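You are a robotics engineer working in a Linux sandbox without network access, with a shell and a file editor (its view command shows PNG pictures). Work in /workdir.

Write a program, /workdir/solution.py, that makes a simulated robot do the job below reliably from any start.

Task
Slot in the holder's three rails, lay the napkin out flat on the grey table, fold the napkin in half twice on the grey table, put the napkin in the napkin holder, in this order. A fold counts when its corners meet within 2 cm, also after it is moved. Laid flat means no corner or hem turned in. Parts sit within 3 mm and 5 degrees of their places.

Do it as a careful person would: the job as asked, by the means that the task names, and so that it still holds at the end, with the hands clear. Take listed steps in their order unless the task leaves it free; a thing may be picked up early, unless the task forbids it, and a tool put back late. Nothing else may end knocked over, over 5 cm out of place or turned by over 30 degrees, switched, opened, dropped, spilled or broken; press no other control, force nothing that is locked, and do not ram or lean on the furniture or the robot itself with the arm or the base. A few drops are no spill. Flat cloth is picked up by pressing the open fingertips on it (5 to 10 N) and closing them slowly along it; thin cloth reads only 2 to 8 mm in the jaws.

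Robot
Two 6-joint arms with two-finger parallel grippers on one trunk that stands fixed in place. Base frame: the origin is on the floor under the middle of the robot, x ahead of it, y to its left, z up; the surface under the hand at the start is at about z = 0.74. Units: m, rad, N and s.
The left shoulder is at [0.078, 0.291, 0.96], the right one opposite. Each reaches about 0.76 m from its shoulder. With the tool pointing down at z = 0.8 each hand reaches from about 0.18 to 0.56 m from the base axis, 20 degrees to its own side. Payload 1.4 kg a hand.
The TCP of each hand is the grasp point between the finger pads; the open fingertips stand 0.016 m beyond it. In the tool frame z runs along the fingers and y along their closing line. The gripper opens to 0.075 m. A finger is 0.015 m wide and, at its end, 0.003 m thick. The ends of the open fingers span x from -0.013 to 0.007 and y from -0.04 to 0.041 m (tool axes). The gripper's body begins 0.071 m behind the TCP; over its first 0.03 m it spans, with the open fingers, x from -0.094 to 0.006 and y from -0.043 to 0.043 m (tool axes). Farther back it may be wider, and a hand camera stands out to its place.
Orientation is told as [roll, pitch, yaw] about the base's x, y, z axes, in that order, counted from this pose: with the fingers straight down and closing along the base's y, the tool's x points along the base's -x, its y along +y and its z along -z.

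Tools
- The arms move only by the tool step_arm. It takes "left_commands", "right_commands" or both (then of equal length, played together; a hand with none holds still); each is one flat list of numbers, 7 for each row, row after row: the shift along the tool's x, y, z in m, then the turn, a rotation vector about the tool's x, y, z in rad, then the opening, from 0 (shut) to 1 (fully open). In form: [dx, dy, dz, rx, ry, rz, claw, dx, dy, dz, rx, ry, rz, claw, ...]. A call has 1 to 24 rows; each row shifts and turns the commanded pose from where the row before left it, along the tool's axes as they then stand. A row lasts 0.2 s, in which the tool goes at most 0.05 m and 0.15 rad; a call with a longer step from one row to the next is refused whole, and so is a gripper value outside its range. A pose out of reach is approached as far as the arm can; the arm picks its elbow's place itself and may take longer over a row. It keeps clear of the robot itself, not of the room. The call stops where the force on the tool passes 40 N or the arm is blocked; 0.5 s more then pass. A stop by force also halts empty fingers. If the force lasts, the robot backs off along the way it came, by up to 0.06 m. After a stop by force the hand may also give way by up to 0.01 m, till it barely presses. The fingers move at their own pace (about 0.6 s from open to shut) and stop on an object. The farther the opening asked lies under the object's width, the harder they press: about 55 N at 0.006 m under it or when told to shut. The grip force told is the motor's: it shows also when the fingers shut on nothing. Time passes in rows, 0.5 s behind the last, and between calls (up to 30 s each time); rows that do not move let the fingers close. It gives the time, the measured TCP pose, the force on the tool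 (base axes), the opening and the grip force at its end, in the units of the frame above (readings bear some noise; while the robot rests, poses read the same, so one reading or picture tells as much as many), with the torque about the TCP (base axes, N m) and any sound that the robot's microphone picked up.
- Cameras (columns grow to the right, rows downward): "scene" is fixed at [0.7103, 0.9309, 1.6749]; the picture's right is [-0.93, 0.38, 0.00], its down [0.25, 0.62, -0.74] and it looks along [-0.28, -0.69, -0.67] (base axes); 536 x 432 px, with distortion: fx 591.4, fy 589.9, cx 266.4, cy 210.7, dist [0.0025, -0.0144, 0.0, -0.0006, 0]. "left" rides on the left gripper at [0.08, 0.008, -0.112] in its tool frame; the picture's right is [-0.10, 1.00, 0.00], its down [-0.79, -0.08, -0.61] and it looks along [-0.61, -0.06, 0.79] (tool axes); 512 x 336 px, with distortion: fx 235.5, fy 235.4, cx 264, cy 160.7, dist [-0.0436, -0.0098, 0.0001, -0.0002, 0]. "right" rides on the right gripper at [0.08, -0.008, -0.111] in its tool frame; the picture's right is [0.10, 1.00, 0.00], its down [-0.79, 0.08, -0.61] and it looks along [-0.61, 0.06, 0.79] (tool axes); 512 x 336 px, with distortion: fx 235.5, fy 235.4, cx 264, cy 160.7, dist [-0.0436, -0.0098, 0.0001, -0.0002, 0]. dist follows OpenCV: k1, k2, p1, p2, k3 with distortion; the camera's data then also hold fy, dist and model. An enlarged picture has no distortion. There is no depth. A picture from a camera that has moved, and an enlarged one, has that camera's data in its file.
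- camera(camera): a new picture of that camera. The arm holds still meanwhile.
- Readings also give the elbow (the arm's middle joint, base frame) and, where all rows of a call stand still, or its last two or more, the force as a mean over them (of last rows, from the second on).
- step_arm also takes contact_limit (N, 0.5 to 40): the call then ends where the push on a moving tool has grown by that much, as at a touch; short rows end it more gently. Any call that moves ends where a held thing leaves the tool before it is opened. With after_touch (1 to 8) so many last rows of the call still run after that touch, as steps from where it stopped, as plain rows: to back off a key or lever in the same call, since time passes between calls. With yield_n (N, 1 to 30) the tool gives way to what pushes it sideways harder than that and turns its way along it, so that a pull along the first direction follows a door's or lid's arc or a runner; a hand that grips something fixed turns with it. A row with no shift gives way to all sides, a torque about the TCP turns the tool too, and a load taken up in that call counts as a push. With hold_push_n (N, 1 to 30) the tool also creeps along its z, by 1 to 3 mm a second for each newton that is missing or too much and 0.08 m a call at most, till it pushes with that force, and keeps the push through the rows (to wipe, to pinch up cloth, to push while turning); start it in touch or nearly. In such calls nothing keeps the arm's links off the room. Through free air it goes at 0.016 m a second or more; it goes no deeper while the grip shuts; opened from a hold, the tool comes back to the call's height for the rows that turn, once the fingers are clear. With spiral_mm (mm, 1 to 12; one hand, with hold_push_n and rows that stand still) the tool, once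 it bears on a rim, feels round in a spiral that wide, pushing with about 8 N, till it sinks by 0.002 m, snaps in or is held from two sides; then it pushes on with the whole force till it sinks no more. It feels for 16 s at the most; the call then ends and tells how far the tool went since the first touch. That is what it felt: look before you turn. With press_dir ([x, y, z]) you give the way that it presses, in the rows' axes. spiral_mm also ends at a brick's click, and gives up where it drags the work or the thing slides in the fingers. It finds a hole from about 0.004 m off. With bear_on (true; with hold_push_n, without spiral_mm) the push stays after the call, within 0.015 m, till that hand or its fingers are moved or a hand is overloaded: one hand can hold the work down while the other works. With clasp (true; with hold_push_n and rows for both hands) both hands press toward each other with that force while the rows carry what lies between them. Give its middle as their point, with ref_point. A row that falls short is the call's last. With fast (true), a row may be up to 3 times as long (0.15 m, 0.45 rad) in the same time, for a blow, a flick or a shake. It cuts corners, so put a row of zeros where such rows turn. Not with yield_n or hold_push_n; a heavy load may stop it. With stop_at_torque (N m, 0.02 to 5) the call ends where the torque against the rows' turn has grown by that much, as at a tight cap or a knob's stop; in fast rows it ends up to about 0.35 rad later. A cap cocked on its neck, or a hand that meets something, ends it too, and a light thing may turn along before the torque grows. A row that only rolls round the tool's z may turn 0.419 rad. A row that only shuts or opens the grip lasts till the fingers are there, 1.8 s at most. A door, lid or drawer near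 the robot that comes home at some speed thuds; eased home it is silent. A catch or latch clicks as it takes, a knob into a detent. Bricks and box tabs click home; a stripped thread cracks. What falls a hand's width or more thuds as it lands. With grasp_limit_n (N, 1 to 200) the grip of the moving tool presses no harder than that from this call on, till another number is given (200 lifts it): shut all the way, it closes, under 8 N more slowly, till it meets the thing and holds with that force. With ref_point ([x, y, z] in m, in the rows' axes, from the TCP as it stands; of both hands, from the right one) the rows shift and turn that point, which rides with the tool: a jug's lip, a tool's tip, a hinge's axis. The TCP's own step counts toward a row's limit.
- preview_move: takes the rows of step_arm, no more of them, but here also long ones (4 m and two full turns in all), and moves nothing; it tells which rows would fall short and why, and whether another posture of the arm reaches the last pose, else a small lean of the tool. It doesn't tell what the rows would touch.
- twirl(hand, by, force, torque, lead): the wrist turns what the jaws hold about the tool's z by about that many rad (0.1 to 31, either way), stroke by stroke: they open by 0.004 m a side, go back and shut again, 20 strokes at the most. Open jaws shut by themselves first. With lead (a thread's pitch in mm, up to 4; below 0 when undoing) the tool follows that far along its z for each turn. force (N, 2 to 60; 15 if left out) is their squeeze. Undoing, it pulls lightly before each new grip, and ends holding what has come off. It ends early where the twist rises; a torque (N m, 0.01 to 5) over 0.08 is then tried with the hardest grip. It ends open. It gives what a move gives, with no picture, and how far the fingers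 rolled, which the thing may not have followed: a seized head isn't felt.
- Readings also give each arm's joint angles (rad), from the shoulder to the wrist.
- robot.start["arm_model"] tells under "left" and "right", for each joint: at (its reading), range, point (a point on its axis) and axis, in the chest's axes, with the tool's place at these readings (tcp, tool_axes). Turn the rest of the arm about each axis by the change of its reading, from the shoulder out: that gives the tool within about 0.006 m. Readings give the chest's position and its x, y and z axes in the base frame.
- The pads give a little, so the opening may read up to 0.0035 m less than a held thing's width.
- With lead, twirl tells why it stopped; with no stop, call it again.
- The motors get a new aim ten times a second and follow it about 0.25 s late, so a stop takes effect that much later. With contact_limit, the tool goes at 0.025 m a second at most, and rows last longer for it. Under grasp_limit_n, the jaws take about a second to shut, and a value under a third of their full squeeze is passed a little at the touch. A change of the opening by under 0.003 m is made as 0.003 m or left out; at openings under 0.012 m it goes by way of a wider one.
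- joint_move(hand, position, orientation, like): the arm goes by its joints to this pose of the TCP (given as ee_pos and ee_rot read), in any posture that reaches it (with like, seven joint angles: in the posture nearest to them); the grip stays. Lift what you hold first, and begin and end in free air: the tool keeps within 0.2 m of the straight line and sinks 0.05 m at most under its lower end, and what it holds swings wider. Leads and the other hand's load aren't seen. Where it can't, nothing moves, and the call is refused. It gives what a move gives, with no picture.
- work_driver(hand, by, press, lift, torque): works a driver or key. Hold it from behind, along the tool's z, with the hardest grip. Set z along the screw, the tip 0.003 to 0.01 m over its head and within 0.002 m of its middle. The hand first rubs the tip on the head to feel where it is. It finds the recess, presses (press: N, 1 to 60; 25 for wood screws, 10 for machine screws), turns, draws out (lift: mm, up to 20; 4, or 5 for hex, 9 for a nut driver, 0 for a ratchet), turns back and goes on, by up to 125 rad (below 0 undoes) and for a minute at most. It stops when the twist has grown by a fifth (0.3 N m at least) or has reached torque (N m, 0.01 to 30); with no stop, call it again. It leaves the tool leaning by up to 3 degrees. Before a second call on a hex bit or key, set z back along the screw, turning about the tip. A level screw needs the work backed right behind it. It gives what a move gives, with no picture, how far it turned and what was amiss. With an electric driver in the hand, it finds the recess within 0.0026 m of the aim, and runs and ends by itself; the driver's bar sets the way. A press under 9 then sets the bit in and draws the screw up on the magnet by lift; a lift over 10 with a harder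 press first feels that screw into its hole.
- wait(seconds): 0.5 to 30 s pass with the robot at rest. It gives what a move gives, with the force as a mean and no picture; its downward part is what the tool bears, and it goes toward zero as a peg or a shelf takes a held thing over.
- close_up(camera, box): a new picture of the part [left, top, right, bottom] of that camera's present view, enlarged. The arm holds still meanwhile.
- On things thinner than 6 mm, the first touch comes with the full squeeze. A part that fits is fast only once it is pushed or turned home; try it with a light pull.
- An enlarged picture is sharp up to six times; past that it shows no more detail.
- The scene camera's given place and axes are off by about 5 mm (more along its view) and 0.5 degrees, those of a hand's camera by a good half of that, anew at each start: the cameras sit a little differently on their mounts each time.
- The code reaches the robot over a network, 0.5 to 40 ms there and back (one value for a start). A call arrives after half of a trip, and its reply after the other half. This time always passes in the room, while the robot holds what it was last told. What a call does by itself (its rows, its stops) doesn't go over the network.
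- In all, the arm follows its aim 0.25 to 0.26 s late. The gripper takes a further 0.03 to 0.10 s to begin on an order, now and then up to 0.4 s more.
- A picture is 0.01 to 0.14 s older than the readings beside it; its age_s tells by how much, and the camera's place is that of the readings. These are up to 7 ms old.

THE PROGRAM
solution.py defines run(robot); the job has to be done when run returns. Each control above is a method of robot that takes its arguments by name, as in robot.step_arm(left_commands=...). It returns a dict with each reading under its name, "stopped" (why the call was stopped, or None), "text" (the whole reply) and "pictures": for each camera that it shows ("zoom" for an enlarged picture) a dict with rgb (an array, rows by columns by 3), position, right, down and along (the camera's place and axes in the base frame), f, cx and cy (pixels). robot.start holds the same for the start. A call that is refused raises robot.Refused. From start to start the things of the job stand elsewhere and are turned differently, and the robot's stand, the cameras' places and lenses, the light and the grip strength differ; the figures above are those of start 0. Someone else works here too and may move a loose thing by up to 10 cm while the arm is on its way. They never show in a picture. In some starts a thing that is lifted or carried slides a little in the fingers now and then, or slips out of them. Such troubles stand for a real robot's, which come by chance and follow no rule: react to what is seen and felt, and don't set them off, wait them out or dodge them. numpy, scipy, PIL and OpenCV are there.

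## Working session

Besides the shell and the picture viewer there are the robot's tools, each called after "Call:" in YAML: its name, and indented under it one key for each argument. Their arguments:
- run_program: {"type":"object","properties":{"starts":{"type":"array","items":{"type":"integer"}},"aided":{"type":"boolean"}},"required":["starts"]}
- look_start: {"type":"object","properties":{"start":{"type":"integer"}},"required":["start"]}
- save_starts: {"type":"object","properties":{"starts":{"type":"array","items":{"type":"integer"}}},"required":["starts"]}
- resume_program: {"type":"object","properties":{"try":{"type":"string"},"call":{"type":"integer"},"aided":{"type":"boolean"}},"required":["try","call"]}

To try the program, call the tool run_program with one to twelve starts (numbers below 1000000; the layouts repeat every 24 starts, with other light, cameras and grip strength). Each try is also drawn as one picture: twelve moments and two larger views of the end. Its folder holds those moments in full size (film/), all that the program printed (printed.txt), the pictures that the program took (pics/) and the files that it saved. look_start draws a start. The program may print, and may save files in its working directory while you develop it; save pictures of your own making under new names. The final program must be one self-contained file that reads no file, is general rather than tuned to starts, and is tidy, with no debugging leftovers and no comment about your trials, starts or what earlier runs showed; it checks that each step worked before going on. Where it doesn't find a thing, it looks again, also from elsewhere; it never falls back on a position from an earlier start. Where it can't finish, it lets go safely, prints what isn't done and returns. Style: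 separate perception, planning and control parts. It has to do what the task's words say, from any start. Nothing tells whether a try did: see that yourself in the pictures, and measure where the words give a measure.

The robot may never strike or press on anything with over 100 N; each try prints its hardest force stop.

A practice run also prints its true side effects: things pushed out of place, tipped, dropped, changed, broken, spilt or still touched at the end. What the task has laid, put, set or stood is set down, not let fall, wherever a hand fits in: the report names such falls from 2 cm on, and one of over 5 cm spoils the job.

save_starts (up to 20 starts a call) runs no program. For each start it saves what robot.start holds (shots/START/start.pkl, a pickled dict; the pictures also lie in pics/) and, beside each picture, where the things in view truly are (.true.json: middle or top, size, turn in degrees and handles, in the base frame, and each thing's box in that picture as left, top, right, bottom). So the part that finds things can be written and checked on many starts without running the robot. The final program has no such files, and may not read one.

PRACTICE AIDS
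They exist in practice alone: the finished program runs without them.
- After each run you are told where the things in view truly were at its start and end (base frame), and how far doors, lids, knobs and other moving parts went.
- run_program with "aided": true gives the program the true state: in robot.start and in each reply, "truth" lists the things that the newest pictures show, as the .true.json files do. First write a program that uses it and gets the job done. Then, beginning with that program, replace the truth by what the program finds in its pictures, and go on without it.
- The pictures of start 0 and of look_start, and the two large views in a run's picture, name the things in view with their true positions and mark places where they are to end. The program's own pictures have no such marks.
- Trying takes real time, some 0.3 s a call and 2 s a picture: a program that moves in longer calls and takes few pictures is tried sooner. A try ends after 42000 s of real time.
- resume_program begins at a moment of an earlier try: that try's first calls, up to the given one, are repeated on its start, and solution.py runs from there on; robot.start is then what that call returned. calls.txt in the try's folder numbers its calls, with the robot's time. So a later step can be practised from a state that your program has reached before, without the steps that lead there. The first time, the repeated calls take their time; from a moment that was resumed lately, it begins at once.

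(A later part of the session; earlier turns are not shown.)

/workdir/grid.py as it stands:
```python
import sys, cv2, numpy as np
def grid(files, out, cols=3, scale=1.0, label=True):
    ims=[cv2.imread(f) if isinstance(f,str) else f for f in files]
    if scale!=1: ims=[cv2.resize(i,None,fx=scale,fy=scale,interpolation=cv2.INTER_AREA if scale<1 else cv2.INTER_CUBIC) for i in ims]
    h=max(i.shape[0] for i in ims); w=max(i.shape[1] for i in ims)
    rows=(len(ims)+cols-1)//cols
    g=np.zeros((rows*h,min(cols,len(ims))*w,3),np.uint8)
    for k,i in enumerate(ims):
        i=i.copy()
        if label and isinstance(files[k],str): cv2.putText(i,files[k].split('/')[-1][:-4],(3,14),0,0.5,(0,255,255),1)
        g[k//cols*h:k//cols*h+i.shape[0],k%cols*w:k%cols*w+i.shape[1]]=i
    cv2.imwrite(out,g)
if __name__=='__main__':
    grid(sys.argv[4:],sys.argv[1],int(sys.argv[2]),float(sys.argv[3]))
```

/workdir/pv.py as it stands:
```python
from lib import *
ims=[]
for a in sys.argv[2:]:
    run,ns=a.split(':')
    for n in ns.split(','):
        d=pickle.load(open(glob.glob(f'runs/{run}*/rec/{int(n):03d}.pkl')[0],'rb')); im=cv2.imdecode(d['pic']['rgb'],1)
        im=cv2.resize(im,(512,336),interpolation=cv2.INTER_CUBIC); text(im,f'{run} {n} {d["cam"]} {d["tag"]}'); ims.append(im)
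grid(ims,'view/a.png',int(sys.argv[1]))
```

```bash
cd /workdir && grep -v "^    t=\|cal chi\|RESYNC" runs/126_start276/log.txt | cut -c1-220 | tail -60; cat parts/p76_rails.py
```

```text
  hold [1.5 0.4 0.1] w 0.0109 holder far agree 55 [-1.3 -5.2  3.8 -7.1  8.3 -7.1]
    truth: rail [116.  -9.  72.] yaw 90.0 tilt 21 [0.782, 0.841] believed [114.3  -7.6  76.2] 90.5 holder [0.54  0.255] 0
  pic 29 left wedged
  hold [1.5 0.3 0.1] w 0.0109 holder far agree 37 [-0.1 -2.3  1.9 -7.3  4.9  4.2]
    truth: rail [112.   1.  35.] yaw 90.0 tilt 22 [0.761, 0.789] believed [111.1   1.1  35.8] 89.6 holder [0.54  0.255] 0
  STATE far 0.024 [ 1.1  3.9 15.8] [-21.9  -0.1  -0.4] [6.5, -0.2, 0.5] 0.0109
  pic 30 left inspect
  holder left score 0.49 agree 154 2
  pic 31 left inspect
  holder left score 0.52 agree 209 2
INSPECT [[-0.4, -0.4], [nan, nan], [nan, nan]] [[-0.9, -1.8], [nan, nan], [nan, nan]] seated 1 TRUE [[-244, -38, 12, 0], [-55, -12, 14, 90], [115, 1, 20, 0]]
  pic 32 left rails
RAILS [([0.308, 0.219], -93)] strays 0
LYING [([0.494, 0.243], -90, 1.0), ([0.498, 0.245], -90, 0.77), ([0.496, 0.247], -90, 0.74), ([0.46, 0.251], -92, 0.65), ([0.396, 0.137], 0, 0.56), ([0.476, 0.249], -111, 0.56), ([0.396, 0.23], -154, 0.56), ([0.46, 0.429
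  pic 33 left examine
  EXAMINE [0.494 0.243] []
  pic 34 left examine
  EXAMINE [0.46  0.251] []
  pic 35 left examine
  EXAMINE [0.308 0.219] [([0.31, 0.211], -93, 0.89, '')]
  pic 36 left aim
  aim [ 6.  -1.2  0.1] 0.5 roll 0.0
  pic 37 left aim
  aim [ 0.6 -0.6 -0.2] 0.1 roll 0.0
  pic 38 left over
  hold [1.8 0.4 0. ] w 0.0109 holder left agree 107 [ 2.1  2.4 -0.6 -0.8 -1.2  2.9]
    truth: rail [ -2. 109.  89.] yaw -1.0 tilt 14 [0.802, 0.856] believed [ -2.  109.7  91.2] 179.0 holder [0.54  0.255] 0
  pic 39 left over
  hold [1.8 0.4 0. ] w 0.0109 holder left agree 106 [ 1.1  1.7 -0.9 -3.1  0.1  1.7]
    truth: rail [  4. 112.  72.] yaw 0.0 tilt 14 [0.784, 0.84] believed [  3.8 112.1  74.2] 179.5 holder [0.54  0.255] 0
  pic 40 left wedged
  hold [1.8 0.3 0. ] w 0.0109 holder left agree 94 [ 0.8  4.1 -0.9  4.7  0.4  6. ]
    truth: rail [ -1. 117.  32.] yaw 0.0 tilt 12 [0.759, 0.785] believed [ -1.2 117.1  33.4] 179.8 holder [0.54  0.255] 0
  STATE left 0.024 [ 1.2 -2.1 13.4] [12.1 -0.8 -0.1] [-9.3, -5.1, 3.0] 0.0109
  STATE left 0.011 [1.5 1.1 1.4] [ 1.2 -0.4 -0.1] [8.9, 1.2, 9.9] 0.0109
  pic 41 left inspect
  holder left score 0.35 agree 126 2
  pic 42 left inspect
  holder left score 0.40 agree 174 2
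INSPECT [[-0.7, -0.4], [-0.1, 0.0], [nan, nan]] [[-0.9, -1.5], [-0.2, -0.5], [nan, nan]] seated 2 TRUE [[-1, 115, 20, 0], [-55, -12, 14, 90], [115, 1, 20, 0]]
  pic 43 left rails
RAILS [] strays 0
LYING [([0.495, 0.243], -90, 1.0), ([0.462, 0.274], -93, 0.8), ([0.499, 0.245], -90, 0.78), ([0.497, 0.247], -90, 0.74), ([0.461, 0.269], -90, 0.69), ([0.54, 0.273], -88, 0.58), ([0.639, 0.43], -140, 0.57), ([0.695, 0.42
  pic 44 left examine
  EXAMINE [0.495 0.243] []
  pic 45 left examine
  EXAMINE [0.462 0.274] []
  pic 46 left rails
RAILS [] strays 0
LYING [([0.495, 0.243], -90, 1.0), ([0.5, 0.244], -92, 0.83), ([0.462, 0.274], -93, 0.8), ([0.499, 0.245], -90, 0.78), ([0.497, 0.247], -90, 0.74), ([0.461, 0.269], -90, 0.69), ([0.493, 0.241], -90, 0.66), ([0.54, 0.273]
  pic 47 left rails
RAILS [] strays 0
LYING [([0.495, 0.243], -90, 1.0), ([0.5, 0.244], -92, 0.83), ([0.462, 0.274], -93, 0.8), ([0.499, 0.245], -90, 0.78), ([0.497, 0.247], -90, 0.74), ([0.461, 0.269], -90, 0.69), ([0.493, 0.241], -90, 0.66), ([0.54, 0.273]
  pic 48 left rails
RAILS [] strays 0
LYING [([0.495, 0.243], -90, 1.0), ([0.5, 0.244], -92, 0.83), ([0.462, 0.274], -93, 0.8), ([0.499, 0.245], -90, 0.78), ([0.497, 0.247], -90, 0.74), ([0.461, 0.269], -90, 0.69), ([0.493, 0.241], -90, 0.66), ([0.54, 0.273]
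  pic 49 left rails
RAILS [] strays 0
LYING [([0.495, 0.243], -90, 1.0), ([0.5, 0.244], -92, 0.83), ([0.462, 0.274], -93, 0.8), ([0.499, 0.245], -90, 0.78), ([0.497, 0.247], -90, 0.74), ([0.461, 0.269], -90, 0.69), ([0.493, 0.241], -90, 0.66), ([0.54, 0.273]
HALT a rail was not found


# =============================================================================
# The job: the rails
# =============================================================================

class RailFitter:
    """Takes the rails from the table with the left hand and slots them into the holder."""

    ON_TABLE = np.array([0.015, 0.01, 0.002, 0.005, 0.005, 0.05])
    IN_HAND = np.array([0.008, 0.002, 0.001, 0.003, 0.005, 0.005])
    HOLDER_NEAR = np.array([0.008, 0.008, 0.002, 0.008, 0.008, 0.015])
    NOT_ALONG = np.array([0, 1, 1, 1, 1, 1])
    PITCH = 0.14

    def __init__(self, bench):
        self.bench, self.rig, self.arm = bench, bench.rig, bench.rig.left
        self.views, self.others, self.parked = [], [], []

    def fit_all(self):
        for _ in range(14):
            empty = self.inspect()
            if not empty:
                return
            rail, half = self.find_loose()
            self.others = [other for other in self.others if not same_rail(rail, other)]
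            if half is LYING_HALF:
                self.stand_up(rail)
            elif self.pick(rail, RAIL_GRIP, RAIL_HALF):
                if self.on_holder(rail):
                    self.set_down(self.arm)
                else:
                    self.insert(empty[0])
        raise Halt("the rails are not all slotted in")

    def on_holder(self, rail):
        return np.abs(self.bench.holder.inverse() @ rail.p)[:2].max() < BASE_HALF + 0.008

    def inspect(self, needed=2):
        """Looks at the holder. Gives the slots in which fewer pictures than needed show a rail."""
        DEV['tag'] = 'inspect'  #DEV
        sights, votes = [], np.zeros(len(SLOTS), int)
        for yaw in (-1.45, 0.0, -0.75):
            if len(sights) < 2 or needed - 1 in votes:
                sights.append(self.bench.look_at_holder(self.arm, yaw))
                votes += [is_seated(sights[-1][0], sights[-1][1] @ slot.place) for slot in SLOTS]
        self.views = [view for view, _ in sights]
        self.bench.slotted = [slot.place for slot, count in zip(SLOTS, votes) if count >= needed]
        log('INSPECT', *[(np.array([rail_offsets(view, seen @ slot.place) for slot in SLOTS]) * 1000).round(1).tolist() for view, seen in sights], 'seated', len(self.bench.slotted), 'TRUE', rails_truth())  #DEV
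        return [slot for slot in SLOTS if slot.place not in self.bench.slotted]

    def rails_in(self, view, half, on_holder):
        """Scores and poses of the rails that show on the holder or on the table, other than those that are slotted in."""
        holder = self.bench.holder
        floor = TABLE_Z + on_holder * (BASE_TOP + 0.005 * (half is RAIL_HALF))
        return [(score, rail) for score, rail in spot_rails(view, holder.p - [0.1, 0.0, 0.0], floor, half)
                if self.on_holder(rail) == on_holder
                and not any(hidden_by(holder @ place, RAIL_HALF + 0.012, view.pose.p, rail.p[None] + half * UP)[0]
                            for place in self.bench.slotted)
                and (half is LYING_HALF or fit_rail(view, rail, self.ON_TABLE) is not None)]

    def find_loose(self):
        """The rail to take next, and its half sizes as it stands or lies. Those that are astray come first."""
        bench, arm = self.bench, self.arm
        strays = self.parked + [rail for view in self.views for _, rail in self.rails_in(view, RAIL_HALF, True)]
        self.parked, doubted, standing = [], [], []
        for shift in ((-0.2, 0.06, 0.0), (-0.2, -0.1, 0.0), (-0.1, -0.22, 0.0), (0.02, -0.1, 0.0), (-0.12, 0.18, 0.0)):
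            DEV['tag'] = 'rails'  #DEV
            pose = view_pose(arm, bench.holder.p + shift, -np.pi / 2, 0.33, 0.45)
            if pose is None:
                continue
            bench.travel({arm: pose}, JAW_TRAVEL)
            self.views.append(self.rig.look(arm.name))
            self.others = [rail for _, rail in self.rails_in(self.views[-1], RAIL_HALF, False)]
            log('RAILS', [(r.p[:2].round(3).tolist(), round(np.degrees(r.yaw))) for r in self.others], 'strays', len(strays))  #DEV
            standing, lying = standing + self.others, []
            if len(self.others) + len(bench.slotted) < len(SLOTS):
                lying = sorted((sighting for view in self.views for on_holder in (True, False)
                                for sighting in self.rails_in(view, LYING_HALF, on_holder)), key=lambda sighting: -sighting[0])
                log('LYING', [(r.p[:2].round(3).tolist(), round(np.degrees(r.yaw)), round(float(s), 2)) for s, r in lying])  #DEV
            for rail in strays + [rail for _, rail in lying[:4]] + sorted(self.others, key=lambda rail: -rail.p[0]):
                if not any(same_rail(rail, other) for other in doubted):
                    found = self.examine(rail)
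                    if found is not None:
                        return found
                    doubted.append(rail)
        for rail, other in itertools.combinations(standing, 2):
            if same_rail(rail, other):
                return rail, RAIL_HALF
        raise Halt("a rail was not found")

    def examine(self, rail):
        """Looks down along a rail that was spotted. Gives its pose and half sizes, or None if there is none to take."""
        arm = self.arm
        DEV['tag'] = 'examine'  #DEV
        yaws = sorted((wrap(rail.yaw), wrap(rail.yaw + np.pi)), key=lambda yaw: abs(yaw + 0.3))
        poses = (view_pose(arm, np.maximum(rail.p, [NEAREST_X + 0.01, -1, 0]), yaw, 0.3, 0.35) for yaw in yaws)
        pose = next((pose for pose in poses if pose is not None), None)
        if pose is None:
            return None
        self.bench.travel({arm: pose}, JAW_TRAVEL)
        self.views.append(self.rig.look(arm.name))
        found = [(score, seen, half) for half in (RAIL_HALF, LYING_HALF) for on_holder in (True, False)
                 for score, seen in self.rails_in(self.views[-1], half, on_holder) if same_rail(rail, seen) and score > 0.62]
        log('  EXAMINE', rail.p[:2].round(3), [(r.p[:2].round(3).tolist(), round(np.degrees(r.yaw)), round(float(s), 2), 'lying' * (h is LYING_HALF)) for s, r, h in found])  #DEV
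        return max(found, key=lambda sighting: sighting[0] - 10 * abs(rail.inverse() @ sighting[1].p)[1])[1:] if found else None

    def grasp(self, arm, rail, grip, half, slack=ON_TABLE):
        """Hovers over the rail, aims by sight if it stands, and shuts the jaws on it. Tells whether they hold it."""
        rig, roll = self.rig, grip_roll(arm, rail, grip) or 0.0
        self.bench.travel({arm: backed_off(rail @ rolled(grip, roll), 0.08)}, 3 * half[1] + 0.01)
        for back in (0.025, 0.0):
            DEV['tag'] = 'aim'  #DEV
            if half is RAIL_HALF:
                seen = fit_rail(rig.look(arm.name), rail, slack, half, (14, 6, 3))
                if seen is None: log('  aim: none', DEBUG.get('rail', [0] * 3)[2])  #DEV
                if seen is None and back > 0:
                    return False
                local = rail.inverse() @ (seen or rail)
                rail = rail @ flat_pose(at_height(local.p, 0.0), local.yaw)
                roll = grip_roll(arm, rail, grip) or roll
                log('  aim', (local.p * 1000).round(1), f'{np.degrees(local.yaw):.1f}', 'roll', roll)  #DEV
            rig.go(arm, backed_off(rail @ rolled(grip, roll), back), speed=0.02, settle=0.002)
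        if norm((rail @ grip @ FINGERTIP - arm.tip) * [1, 1, 0.4]) > 0.008:
            log('  SHORT', rail @ grip @ FINGERTIP - arm.tip)  #DEV
            rig.go(arm, backed_off(arm.pose, 0.05), speed=0.02)
            return False
        rig.move({arm: Way(opening=0.0)}, {arm: Way()})
        return arm.width > 1.2 * half[1]

    def pick(self, rail, grip, half):
        """Takes the rail and lifts it over the holder's posts. Tells whether the hand holds it."""
        arm = self.arm
        rail = rail_grasp(arm, rail, grip)
        if rail is None or not self.grasp(arm, rail, grip, half):
            return False
        self.rig.move({arm: Way(arm.goal.shifted(0.015 * UP))}, {arm: Way(arm.goal.shifted(0.062 * UP))}, speed=0.02)
        if arm.width < 1.2 * half[1]: log('  LOST', arm.width)  #DEV
        return arm.width > 1.2 * half[1]

    def set_down(self, arm):
        """Stands the rail that the arm holds on a bare patch of the table."""
        rig = self.rig
        place = bare_place(self.views, self.bench.holder, self.others, [arm, self.arm])
        if place is None:
            raise Halt("there is no room to stand a rail on the table")
        log('SET DOWN', place.p, place.yaw)  #DEV
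        self.bench.travel({arm: backed_off(place @ RAIL_GRIP, 0.07)})
        rig.move({arm: Way(backed_off(place @ RAIL_GRIP, 0.02))}, {arm: Way(backed_off(place @ RAIL_GRIP, -0.004), push=-2 * UP)},
                 speed=0.01, free=False)
        self.release(arm)
        self.parked = [place]

    def release(self, arm, opening=0.021, nudge=None):
        """Opens the jaws and draws them off. On the way, a fingertip tips a leaning rail upright along nudge."""
        arm.stay()
        self.rig.move({arm: Way(opening=opening)}, {arm: Way()}, speed=0.008, free=False)
        if nudge is not None:
            raised = backed_off(arm.goal, 0.008)
            pushed = raised.turned(0.08 * np.cross(nudge, UP), raised @ FINGERTIP).shifted(0.011 * nudge)
            self.rig.move({arm: Way(raised)}, {arm: Way(pushed)}, {arm: Way()}, speed=0.004, free=False)
        self.rig.move({arm: Way(backed_off(arm.goal, 0.02))}, {arm: Way(backed_off(arm.goal, 0.07))}, speed=0.02)

    def stand_up(self, rail):
        """Takes a rail that lies on its side, and hands it to the right hand, which stands it upright."""
        giver, taker = self.arm, self.rig.right
        grip = next((grip for grip in LYING_GRIPS if rail_grasp(giver, rail, grip)), None)
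        if grip is None or not self.pick(rail, grip, LYING_HALF):
            return
        offer = tip_pose([0.42, 0.03, TABLE_Z + 0.09], tool_axes(0.0, (0.0, -np.pi / 4)))
        self.bench.travel({giver: offer @ LYING_GRIPS[0].inverse() @ grip}, settle=0.002)
        held = giver.pose @ grip.inverse()
        held = held.turned(-np.sign(held.R[2, 1]) * np.pi / 2 * held.R[:, 0])
        if giver.width > 0.015 and self.grasp(taker, held, RAIL_GRIP, RAIL_HALF, self.ON_TABLE * self.NOT_ALONG):
            self.release(giver, 0.04)
            self.bench.rest([giver])
            self.set_down(taker)
        elif giver.width > 0.015:
            self.bench.rest([taker])
            self.set_down(giver)
        self.bench.rest([taker])

    def sight(self, slot, hold, slack=IN_HAND):
        """From close over the slot: the tool's pose in the held rail's axes, and the holder's pose. None for one not seen."""
        bench, arm = self.bench, self.arm
        view = self.rig.look(arm.name)
        rail = fit_rail(view, arm.pose @ Pose([hold.p[0], *RAIL_GRIP.p[1:]], RAIL_GRIP.R).inverse(), slack)
        rails = [rail or arm.pose @ hold.inverse()] + [bench.holder @ place for place in bench.slotted]
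        seen, agree, _ = fit_holder(view, bench.holder, self.HOLDER_NEAR, (7, 4, 2), rails, [slot.pearl])
        log('  hold', 'not seen' if rail is None else (((rail.inverse() @ arm.pose).p - RAIL_GRIP.p) * 1000).round(1), f'w {arm.width} holder', slot.name, f'agree {agree}', (bench.holder.error_to(seen) * 1000).round(1)); rail_truth(rails[0], seen)  #DEV
        return rail and rail.inverse() @ arm.pose, seen if agree >= 20 else None

    def insert(self, slot):
        """Tips the held rail into the slot's mouth, one end after the other, and lets it slide down.

        Where that goes wrong, it stands the rail on the table again."""
        bench, rig, arm = self.bench, self.rig, self.arm
        hold, holder, sighted = RAIL_GRIP, bench.holder, [False, False]
        roll = slot.entry_roll(arm, holder, hold)
        side = np.sign(roll)

        def way(*where, push=(0.0, 0.0, 0.0)):
            return {arm: Way(holder @ slot.rail_at(*where) @ hold, push=(holder @ slot.place).R @ (np.array(push) * [1, side, 1]))}

        def astray(height):
            rail = (holder @ slot.place).inverse() @ arm.pose @ hold.inverse()
            log('  STATE', slot.name, height, (rail.p * 1000).round(1), np.degrees(rotvec(rail.R)).round(1), rig.reply['left_wrist_force'], arm.width)  #DEV
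            return abs(rail.p[1]) + RAIL_HALF[0] * abs(rail.yaw) > 0.009 or rail.p[2] > height

        above = way(roll, self.PITCH, -0.003, 0.0, 0.036, -0.003)
        yaws = [tool_yaw(pose) for pose in (arm.goal, above[arm].pose)]
        if np.ptp(yaws) > 2:
            rig.go(arm, carry_pose((arm.tip + above[arm].pose @ FINGERTIP) / 2 + 0.01 * UP, np.mean(yaws)), speed=0.03)
        rig.move(above, speed=0.03)
        for height in (0.018, 0.016):
            DEV['tag'] = 'over'  #DEV
            if arm.width < 0.007:
                log('  LOST', arm.width)  #DEV
                return
            seen = self.sight(slot, hold)
            hold, holder, sighted = seen[0] or hold, seen[1] or holder, np.logical_or(sighted, [part is not None for part in seen])
            rig.move(way(roll, self.PITCH, -0.006, 0.0, height, -0.003), speed=0.012, settle=0.0013)
        if all(sighted):
            rig.move(way(roll, self.PITCH, -0.006, 0.0, 0.010, -0.003),
                     way(roll, self.PITCH, 0.001, 0.0, 0.001, -0.003, push=(1, 0, 0)),
                     way(roll, self.PITCH, 0.002, 0.001, -0.004, -0.005, push=(1.5, 0, -1)),
                     way(roll, self.PITCH, 0.003, 0.008, -0.006, -0.014, push=(2, 2, -1)), speed=0.004, free=False)
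            rig.move(way(roll, -0.005, 0.004, 0.007, -0.006, -0.011, push=(2, 0.5, -1)), speed=0.004, free=False)
            rig.move(way(roll, -0.015, 0.002, 0.008, -0.007, 0.007, push=(0.5, 1.5, -2)), speed=0.003, free=False)
            DEV['tag'] = 'wedged'  #DEV
            seen = self.sight(slot, hold, self.IN_HAND * self.NOT_ALONG)
            hold, holder = seen[0] or hold, seen[1] or holder
            upright = slot.reached(arm, holder, hold, 0.04 * side, -0.01)
            if not astray(0.024):
                if upright:
                    rig.move(way(0.02 * side, -0.01, 0.001, 0.008, -0.008, 0.002, push=(0, 1, -3)),
                             way(0.02 * side, 0.0, 0.0, 0.006, -0.0195, push=(0, 0, -4)), speed=0.005, free=False)
                if not upright or not astray(0.011):
                    self.release(arm, nudge=None if upright else -side * (holder @ slot.place).R[:, 1])
                    bench.slotted.append(slot.place)
                    return
        arm.stay()
        rig.go(arm, arm.goal.shifted(0.05 * UP), speed=0.012)
        self.set_down(arm)
```

```bash
cd /workdir && cat parts/p26_rails.py; python f4.py '126_*' | cut -c1-250; python f6.py '126_*' | cut -c1-250
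```

```text
# =============================================================================
# Perception: the rails
# =============================================================================

def standing_score(layers, cell):
    """How well each point of a plan is the middle of a rail's gold top that runs along the rows."""
    brass, gold, seen = (cv2.blur(layer, (3, 1)) for layer in layers)
    length, aside = round(RAIL_LENGTH / cell), round(0.01 / cell)
    ridge = np.clip((brass - np.maximum(np.roll(brass, aside, axis=1), np.roll(brass, -aside, axis=1))) / 0.25, 0, 1)
    ridge = np.where(seen > 0.99, ridge, 0.4).astype(np.float32)
    beyond = cv2.blur(ridge, (1, 7))
    score = cv2.blur(ridge, (1, length)) - 0.1 * sum(np.roll(beyond, side * (length // 2 + 6), axis=0) for side in (-1, 1))
    return score * (cv2.blur(gold * seen, (1, length)) > 0.1)


def lying_score(layers, cell):
    """The same for a rail on its side: a bright band of stones with a gold cap at each end."""
    brass, gold, seen = layers
    length, cap, aside = round(0.18 / cell), round(0.098 / cell), round(0.017 / cell)
    light, gold, seen = cv2.blur(brass - gold, (3, 1)), cv2.blur(gold, (aside - 1, 1)), cv2.blur(seen, (2 * aside + 1, 1)) > 0.99
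    ridge = cv2.erode(light, np.ones((1, 5), np.uint8)) - np.maximum(np.roll(light, aside, axis=1), np.roll(light, -aside, axis=1))
    stones = np.where(seen, np.clip(ridge / 0.05, 0, 1) * (gold < 0.2), 0.4).astype(np.float32)
    caps = np.where(seen, np.clip(gold / 0.4, 0, 1), 0.3)
    return 0.5 * cv2.blur(stones, (1, length)) + 0.25 * (np.roll(caps, cap, axis=0) + np.roll(caps, -cap, axis=0))


def spot_rails(view, middle, floor, half, reach=0.35):
    """Scores and rough poses of the rails that stand (or, with LYING_HALF, lie) on a floor near a point, best first."""
    chart = Chart(middle - reach, middle + reach, 0.002)
    points = chart.points(floor + 2 * half[2])
    pixels = view.project(points)
    ahead = (points - view.pose.p) @ view.pose.R[:, 2] > 0.6 * np.linalg.norm(points - view.pose.p, axis=-1)
    known = ahead & view.shows(pixels, 2) & (view.sample(view.hidden, pixels) == 0)
    layers = np.dstack([view.sample(view.brass, pixels), view.sample(view.gold, pixels), known])
    peaks = []
    for degrees in np.arange(0, 180, 1.5):
        turn = cv2.getRotationMatrix2D(tuple((np.array(chart.shape[::-1]) - 1) / 2), degrees, 1.0)
        turned = cv2.split(cv2.blur(cv2.warpAffine(layers, turn, chart.shape[::-1]), (1, 5)))
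        score = (standing_score if half is RAIL_HALF else lying_score)(turned, chart.cell)
        back = cv2.invertAffineTransform(turn)
        for row, column in np.argwhere((score > 0.55) & (score == cv2.dilate(score, np.ones((31, 7), np.uint8)))):
            centre = chart.point((back @ [column, row, 1.0])[::-1], floor + half[2])
            peaks.append((score[row, column], flat_pose(centre, heading(back[::-1, 1]))))
    rails = []
    for score, rail in sorted(peaks, key=lambda peak: -peak[0]):
        if not any((np.abs(other.inverse() @ rail.p)[:2] < [0.2, 1.8 * half[1]]).all() for _, other in rails):
            rails.append((score, rail))
    return rails


def find_rail_ends(view, rail, half, reach):
    """How far the rail lies along its length from this pose, by those of its ends that show. None if neither does."""
    shifts = np.arange(-reach, reach, 0.0003)
    eye, found = (rail.inverse() @ view.pose.p)[0], []
    for end in (-1, 1):
        rise, shown = np.zeros(len(shifts)), np.ones(len(shifts), bool)
        for level in ((1, -1) if end * eye > half[0] + 0.012 else (1,)):
            edge = np.linspace(half * [end, -0.5, level], half * [end, 0.5, level], 5) + shifts[:, None, None] * [1, 0, 0]
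            pixels = view.project(rail @ edge)
            inward = view.project(rail @ (edge - [end * 1e-3, 0, 0])) - pixels
            inward /= np.linalg.norm(inward, axis=-1, keepdims=True)
            rise += np.max([sum(sign * view.sample(image, pixels + sign * step * inward).mean(axis=1)
                                for sign in (1, -1) for step in (1.0, 2.0, 3.0)) / 3
                            for image in (view.gold, 0.4 * view.brass)], axis=0)
            shown &= (view.shows(pixels, 4) & (view.sample(view.hidden, pixels) == 0)).all(axis=1)
        best = (rise * shown).argmax()
        if rise[best] > 0.14 and 2 < best < len(shifts) - 3 and shown[best - 3:best + 4].all():
            found.append((rise[best], shifts[best]))
    if len(found) == 2 and abs(found[0][1] - found[1][1]) < 0.008:
        return (found[0][1] + found[1][1]) / 2
    return max(found)[1] if found else None


def find_rail_edges(view, rail, half, reach):
    """Points on the long edges of a rail's top, the pixels found for them, their normals, which show and which count."""
    model = np.vstack([np.linspace(half * [-0.97, 0.92 * side, 1], half * [0.97, 0.92 * side, 1], 70) for side in (-1, 1)])
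    toward = -np.sign(model) * [0, 1, 0] @ rail.R.T
    gold, brass = (find_steps(view, image, rail @ model, rail.R[:, 0], toward, reach, 0.1) for image in (view.gold, view.brass))
    pixels = view.project(rail @ model)
    shown = view.shows(pixels, 4) & (view.sample(view.hidden, pixels) == 0)
    return model, np.where(gold[2][:, None], gold[0], brass[0]), gold[1], shown, shown & (gold[2] | brass[2])


def fit_rail(view, guess, slack, half=RAIL_HALF, reaches=(8, 4, 2)):
    """Refines a rail's pose on the edges of its top and on its ends. slack is in the rail's axes. None if it isn't there."""
    local, rail = view.placed(guess.inverse() @ view.pose), Pose()
    for reach in reaches:
        model, found, normal, shown, good = find_rail_edges(local, rail, half, reach)
        if good.sum() < 5:
            return None
        start = Pose([rail.p[0], 0.0, 0.0])
        rail, errors, _ = fit_edges(local, rail, model[good], found[good], normal[good], start, np.r_[1e-5, slack[1:]],
                                    start @ model[shown].mean(axis=0), max(0.25 * reach, 0.7))
        shift = find_rail_ends(local, rail, half, 2 * slack[0]) if slack[0] else 0.0
        if shift is None:
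            return None
        rail = rail.shifted(shift * rail.R[:, 0])
    DEBUG['rail'] = (found[good], errors, (np.abs(errors) < 1.8).sum() / shown.sum())  #DEV
    return guess @ rail if (np.abs(errors) < 1.8).sum() > 0.55 * shown.sum() else None


def rail_offsets(view, rail):
    """How far aside each half of what is in view of a rail shows from this pose. nan for a half that doesn't show there."""
    model, found, normal, shown, good = find_rail_edges(view, rail, RAIL_HALF, 3)
    aside = (rail.inverse() @ view.on_level(found, (rail @ model)[0, 2]) - model)[:, 1].reshape(2, -1)
    both = good.reshape(2, -1).all(axis=0) & (np.abs(aside[0] - aside[1]) < 0.004)
    return np.array([np.median(aside[:, half[both[half]]].mean(axis=0)) if both[half].sum() > 0.3 * len(half) else np.nan
                     for half in np.array_split(np.flatnonzero(shown.reshape(2, -1).all(axis=0)), 2)])


def is_seated(view, place):
    """Whether a rail shows at this place. The more aslant the view, the more an error in height shows as one aside."""
    eye = place.inverse() @ view.pose.p
    return bool((np.abs(rail_offsets(view, place)) < 0.0025 + 0.004 * abs(eye[1]) / eye[2]).all())
        N           F          L2-L1      L3-L1       L4-L1    | L3-L4 at.12 at.065 | L1 from grip; aim err; L1 land
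264 (  -5,  -4) ( -16,  -9) (  15,   2) ( -23, -15) (  -5,   0) | ( -13, -15) | ( -15,  50) (  -7,  -3) (  14,   9) m29
264 (   9,   3) (   4,   5) (  14,   4) (   9,  10) (   5,  -8) | (   9,  14) | ( -20,  44) (   3,  13) (   4,   0) m11
265 (   3,  -3) (  -4,  -3) (   1,  -3) (  27,  -8) (   2,   2) | (  27,  -9) | ( -16,  51) (  27,  -9) (  18,   3) m8
266 (   4,  -1) (  10,   3) (   0,  -1) (   0,  -5) (  23, -16) | ( -23,  12) | ( -12,  56) (  -2,   2) (   1,   7) m5
267 (  -1,  -2) (   1,  -2) (  -1,   0) (   4,   1) (   9,   3) | (  -6,  -2) | (  -6,  58) (   5,   4) (  19,   5) m5
268 ( -13, -12) ( -19,  -4) (  -4,  -3) (  -3,  -2) ( -20, -10) | (  19,   8) | (   2,  48) (  17,   6) (  26,  -3) m19
270 (  15,  23) (   1,  -3) (   3,   6) (   3,   9) (  -3,   7) | (   5,   3) | ( -25,  31) (  -2,   8) (   1,  -7) m9
272 (   5,   0) (   7,   2) (   9,  -3) (  -3,  -2) (  -6,  -8) | (   3,   7) | ( -30,  38) ( -12,   2) (  -3,   0) m13
274 ( -15,   3) (  -4,   0) (  -2,   6) ( -44, -36) ( -18,  -9) | ( -27, -27) | (  18,  39) ( -23, -45) (  34,  -9) m42
278 (  12,   9) (   8,  -4) (   3,   2) (  -6,  -5) (  28,  10) | ( -32, -13) | (  -7,  43) (   0, -11) (  17, -12) m37
278 (   4,  -2) (   2,  -5) (  33,  -1) (  -8, -10) (   9,   0) | ( -15,  -8) | ( -13,  49) (  -7,  -9) (   6,   2) m12
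279 (   3,   1) (   1,  -2) (   5,   1) (   2,  -3) (   9,   1) | (  -7,  -5) | ( -10,  39) (   0,  -3) (  12,  -7) m7
264   0.0 171/18/  0 168/15/ -2 168/15/ -1 164/15/ -1 167/15/ -3 164/15/ -3 | under  -3.0 tow  -0.5 in  -2.0
265  14.0 162/17/ 14 160/17/ 15 162/17/ 14 166/17/ 14 169/29/  4 | under  14.0 tow  16.0 in   4.5
266  11.5 160/18/ 10 168/16/ 11 172/15/ 11 164/15/ 11 168/22/  0 | under  11.5 tow  10.5 in   0.0
267   7.0 164/17/  7 158/17/  7 159/17/  7 166/17/  7 167/26/  1 | under   8.0 tow   7.5 in   1.5
268  -9.5 169/24/ -9 158/29/-10 157/27/ -9 162/27/ -9 172/28/ -6 | under  -7.5 tow  -5.0 in  -7.0
270  -1.5 166/28/ -1 152/26/  1 159/26/  4 162/26/  4 173/39/ 10 | under   5.5 tow   9.0 in  11.0
272  -9.0 161/25/ -9 152/29/ -8 151/28/ -7 155/28/ -7 166/28/  8 | under  -7.0 tow   0.5 in   9.0
278 -16.0 162/26/-15 166/26/-15 170/26/-15 171/26/-15 170/26/-15 172/30/-18 | under -15.5 tow -16.0 in -18.0
279   3.0 162/31/  3 159/22/  4 160/21/  0 159/21/  0 160/34/  1 | under   3.0 tow   4.5 in   1.5
```

```bash
cd /workdir && grep -v "^    t=\|cal chi\|RESYNC" runs/126_start276/log.txt | cut -c1-200 | sed -n 28,62p; python pv.py 2 126_start276:32,33,44,43; cat lib.py | head -60
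```

```text
  holder left score 0.58 agree 200 2
  pic 15 left inspect
  holder left score 0.67 agree 265 2
INSPECT [[nan, nan], [nan, nan], [nan, nan]] [[nan, nan], [nan, nan], [nan, nan]] seated 0 TRUE [[-244, -38, 12, 0], [-189, -39, 12, 0], [-284, -33, 12, 0]]
  pic 16 left rails
RAILS [([0.307, 0.22], -93), ([0.363, 0.218], -90), ([0.269, 0.228], -93)] strays 0
  pic 17 left examine
  EXAMINE [0.363 0.218] [([0.365, 0.212], -90, 0.88, '')]
  pic 18 left aim
  aim [ 4.8 -0.1  0.5] 1.0 roll 0.0
  pic 19 left aim
  aim [ 0.3 -0.7  0.1] 0.1 roll 0.0
    TEXT stopped in row 7 (left hand): the held thing left the tool; the commanded pose is now the measured one
  LOST 0.0
  pic 20 left inspect
  holder left score 0.59 agree 187 2
  pic 21 left inspect
  holder left score 0.63 agree 250 2
INSPECT [[nan, nan], [nan, nan], [nan, nan]] [[nan, nan], [nan, nan], [nan, nan]] seated 0 TRUE [[-244, -38, 12, 0], [-55, -12, 14, 90], [-284, -33, 12, 0]]
  pic 22 left rails
RAILS [([0.312, 0.219], -93), ([0.27, 0.227], -93)] strays 0
LYING [([0.494, 0.243], -90, 1.0), ([0.498, 0.243], -90, 0.77), ([0.497, 0.248], -94, 0.74), ([0.27, 0.219], -93, 0.68), ([0.46, 0.251], -92, 0.66), ([0.475, 0.248], -110, 0.58), ([0.396, 0.127], -172
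  pic 23 left examine
  EXAMINE [0.494 0.243] []
  pic 24 left examine
  EXAMINE [0.27  0.219] [([0.268, 0.217], -90, 0.88, '')]
  pic 25 left aim
  aim [ 4.2 -3.7  0.1] -1.3 roll 0.0
  pic 26 left aim
  aim [ 0.6 -0.5 -0.2] -0.0 roll 0.0
  pic 27 left over
  hold [1.5 0.3 0.1] w 0.0109 holder far agree 66 [ -4.7  -8.5   5.5 -10.2   8.5 -17. ]
    truth: rail [125.  10.  81.] yaw 91.0 tilt 21 [0.794, 0.848] believed [124.5  12.2  87.8] 91.5 holder [0.54  0.255] 0
  pic 28 left over
  hold [1.5 0.4 0.1] w 0.0109 holder far agree 55 [-1.3 -5.2  3.8 -7.1  8.3 -7.1]
import glob,pickle,json,sys,time,os
src=''.join(open(f).read() for f in sorted(glob.glob('/workdir/parts/p[0-9]*.py')))
exec(compile(src,'all_parts','exec'))
from grid import grid
np.set_printoptions(precision=4, suppress=True, linewidth=170)
def big(v,s=1): return cv2.resize(v.rgb[...,::-1].copy(),None,fx=s,fy=s,interpolation=cv2.INTER_CUBIC)
def dots(im,P,col,s=1,r=1):
    for p in np.reshape(P,(-1,2)): cv2.circle(im,tuple((((p+.5)*s-.5)*16).astype(int)),int(r*16),col,-1,cv2.LINE_AA,4)
def text(im,t,y=14): cv2.putText(im,t,(3,y),0,0.5,(0,0,0),3); cv2.putText(im,t,(3,y),0,0.5,(0,255,255),1)
def load(f):
    d=pickle.load(open(f,'rb')); d['pic']['rgb']=cv2.imdecode(d['pic']['rgb'],1)[...,::-1].copy(); d['view']=View(d['pic'],d['grey']); d['file']=f
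    d['pose']={h:Pose(d['r'][h+'_ee_pos'],Rotation.from_euler('xyz',d['r'][h+'_ee_rot']).as_matrix()@FINGERS_DOWN) for h in HANDS}
    if 'cal' in d: d['view'].pose=Pose(*d['cal']); d['pose']={h:Pose(*d['tools'][h]) for h in HANDS}
    if d['cam']!='scene': d['view'].mark_fingers(d['pose'][d['cam']],d['r'][d['cam']+'_gripper_width'])
    if 'fingers' in d: d['view'].hidden=np.unpackbits(d['fingers']).reshape(d['view'].light.shape)>0
    return d
def recs(run): return [load(f) for f in sorted(glob.glob(f'/workdir/runs/{run}/rec/*.pkl'))]
def shot(k):
    return pickle.load(open(f'/workdir/shots/{k}/start.pkl','rb')), json.load(open(f'/workdir/shots/{k}/pics/000_scene.true.json'))['things']
```

View /workdir/view/a.png

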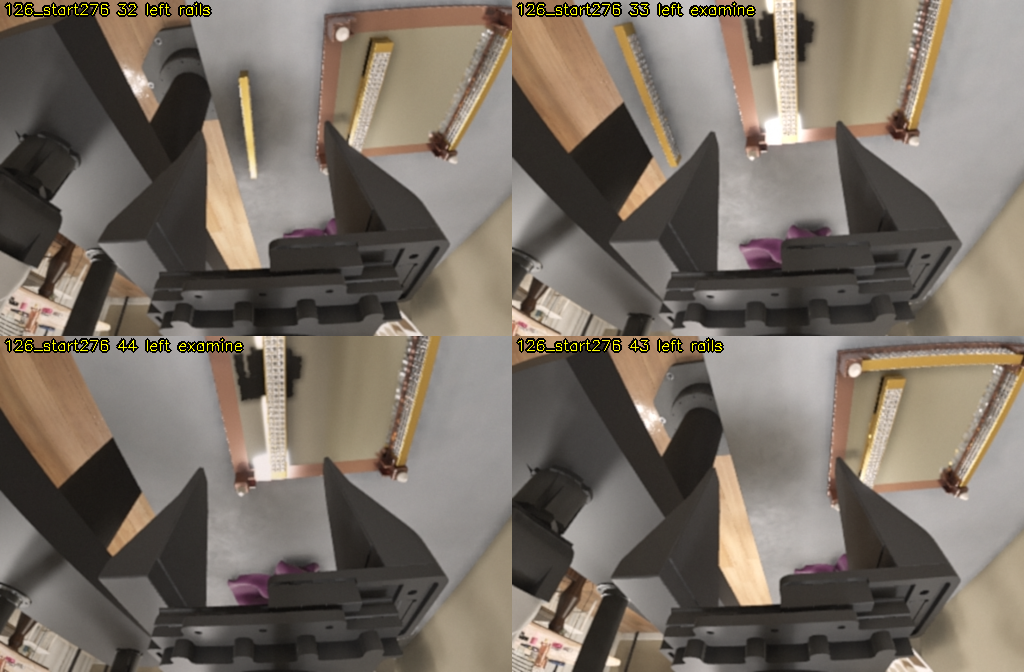

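```bash
cd /workdir && grep -n -A22 "^def view_pose" parts/p42_poses.py; grep -h "^LYING" runs/1[0-2]*/log.txt runs/0[4-9]*/log.txt 2>/dev/null | wc -l; for f in $(grep -l "^LYING" runs/1[0-2]*/log.txt); do echo $f; grep -A3 "^LYING" $f | grep "^LYING\|EXAMINE" | cut -c1-130 | head -4; grep "^INSPECT" $f | sed 's/.*TRUE//' | grep "90\]" | head -1; done 2>&1 | head -90
```

```text
95:def view_pose(arm, target, yaw, height, slant=0.31):
96-    """A reachable pose from which the arm's camera, about so high, sees the target clear of the fingers."""
97-    sight = unit([-0.3, 0.0, 0.95])
98-    for back in np.arange(0.0, 0.4, 0.03):
99-        for lift in (height, height - 0.03, height - 0.06):
100-            eye = target + lift * (UP - slant * direction(yaw)) - back * outward(arm, target)
101-            eye[0] = max(eye[0], NEAREST_X)
102-            axes = tool_axes(yaw)
103-            turn = np.cross(axes @ sight, unit(target - eye))
104-            axes = rot(unit(turn) * np.arcsin(norm(turn))) @ axes
105-            pose = Pose(eye - axes @ arm.mount.p, axes)
106-            q, reached = arm.chain.solve(pose)
107-            if reached and pose.p[0] > NEAREST_X and pose.p[2] > TABLE_Z + 0.1 and arm.chain.off_stand(q) > 0.02:
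108-                return pose
109-    return None
110-
111-
112-def rest_pose(arm, swing=0.0):
113-    """A pose out of the way, with the arm swung so much farther to its side."""
114-    return carry_pose([0.29 + 0.1 * swing ** 2, 0.42 * arm.side, 0.94 - 0.025 * swing], 0.0).turned(swing * arm.side * UP, arm.chain.base)
115-
116-
117-def out_of_sight(arm, eye, points):
229
runs/111_start152/log.txt
LYING [([0.193, -0.183], -93, 0.65), ([0.27, 0.07], -87, 0.64), ([0.162, -0.175], -93, 0.63), ([0.235, 0.155], -90, 0.62), ([0.729
  EXAMINE [0.27 0.07] [([0.274, 0.073], -86, 0.86, '')]
runs/111_start154/log.txt
LYING [([0.166, 0.126], -70, 0.77), ([0.169, 0.125], -72, 0.68), ([0.506, 0.179], -84, 0.65), ([0.123, 0.317], -82, 0.58), ([0.471
  EXAMINE [0.166 0.126] [([0.16, 0.119], -70, 0.68, 'lying')]
LYING [([0.168, 0.126], -70, 0.76), ([0.508, 0.178], -86, 0.66), ([0.169, 0.125], -72, 0.66), ([0.646, 0.531], -87, 0.58), ([0.47,
  EXAMINE [0.168 0.126] [([0.164, 0.121], -74, 0.68, 'lying')]
 [[-266, -33, 6, 90], [-1, 116, 20, 0], [115, 1, 20, 0]]
runs/112_start158/log.txt
LYING [([0.314, 0.339], -99, 0.99), ([0.315, 0.337], -98, 0.96), ([0.196, 0.411], -87, 0.57), ([0.289, 0.348], -115, 0.56), ([0.69
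  EXAMINE [0.314 0.339] [([0.309, 0.337], -98, 0.79, 'lying')]
LYING [([0.275, 0.303], -87, 0.73), ([0.194, 0.413], -84, 0.57), ([0.696, 0.685], -87, 0.56)]
  EXAMINE [0.275 0.303] [([0.273, 0.301], -88, 0.87, '')]
 [[-243, 32, 12, 0], [-205, -1, 12, 0], [-166, 27, 6, 90]]
runs/112_start159/log.txt
LYING [([0.371, 0.027], -6, 0.75), ([0.391, 0.139], -87, 0.68), ([0.368, 0.013], -6, 0.64), ([0.254, -0.181], -90, 0.59), ([0.216,
  EXAMINE [0.371 0.027] [([0.36, 0.018], -6, 0.78, 'lying')]
LYING [([0.37, 0.027], -6, 0.74), ([0.39, 0.139], -87, 0.71), ([0.367, 0.017], -2, 0.64), ([0.342, 0.032], -4, 0.59), ([0.253, -0.
  EXAMINE [0.37  0.027] [([0.36, 0.021], -4, 0.78, 'lying')]
 [[-246, 58, 12, 0], [-203, -10, 12, 0], [-177, -134, 6, 90]]
runs/112_start161/log.txt
LYING [([0.386, 0.321], -30, 1.0), ([0.213, 0.187], -93, 0.86), ([0.385, 0.322], -28, 0.77), ([0.389, 0.323], -32, 0.72), ([0.73, 
  EXAMINE [0.386 0.321] [([0.39, 0.32], -32, 0.8, 'lying')]
 [[-111, 64, 14, 90], [115, 0, 20, 0], [-281, -67, 12, 0]]
runs/114_start169/log.txt
LYING [([0.385, 0.354], -88, 0.59), ([0.758, 0.667], -87, 0.56)]
  EXAMINE [0.385 0.354] []
runs/114_start171/log.txt
LYING [([0.202, 0.323], -92, 0.64), ([0.244, 0.257], -94, 0.61), ([0.725, 0.665], -88, 0.61), ([0.24, 0.334], -63, 0.57), ([0.335,
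  EXAMINE [0.202 0.323] [([0.2, 0.318], -90, 0.89, '')]
runs/119_start195/log.txt
LYING 0.008
LYING 0.004
runs/119_start197/log.txt
LYING 0.004
runs/119_start218/log.txt
LYING 0.009
LYING 0.006
runs/120_start195/log.txt
LYING 0.030
runs/120_start197/log.txt
LYING 0.003
LYING 0.000
LYING 0.016
runs/120_start218/log.txt
LYING 0.020
LYING 0.010
runs/121_start199/log.txt
LYING 0.031
LYING 0.000
runs/121_start201/log.txt
LYING 0.023
LYING 0.031
LYING 0.011
runs/121_start203/log.txt
LYING 0.030
LYING 0.013
runs/121_start205/log.txt
LYING 0.031
LYING 0.026
runs/121_start207/log.txt
LYING 0.020
LYING 0.030
LYING 0.023
LYING 0.016
runs/121_start209/log.txt
LYING 0.025
LYING 0.016
LYING 0.028
LYING 0.000
runs/121_start211/log.txt
LYING 0.021
LYING 0.035
LYING 0.016
runs/121_start221/log.txt
LYING 0.027
LYING 0.000
LYING 0.007
runs/122_start216/log.txt
LYING [([0.376, 0.262], -86, 0.94), ([0.376, 0.259], -88, 0.8), ([0.767, 0.615], -88, 0.6)]
  EXAMINE [0.376 0.262] [([0.38, 0.259], -90, 0.78, 'lying')]
LYING 0.000
LYING 0.000
 [[-254, 26, 12, 0], [-160, 3, 6, 90], [114, 1, 20, 0]]
runs/122_start217/log.txt
LYING 0.000
LYING 0.000
LYING 0.000
LYING 0.002
```

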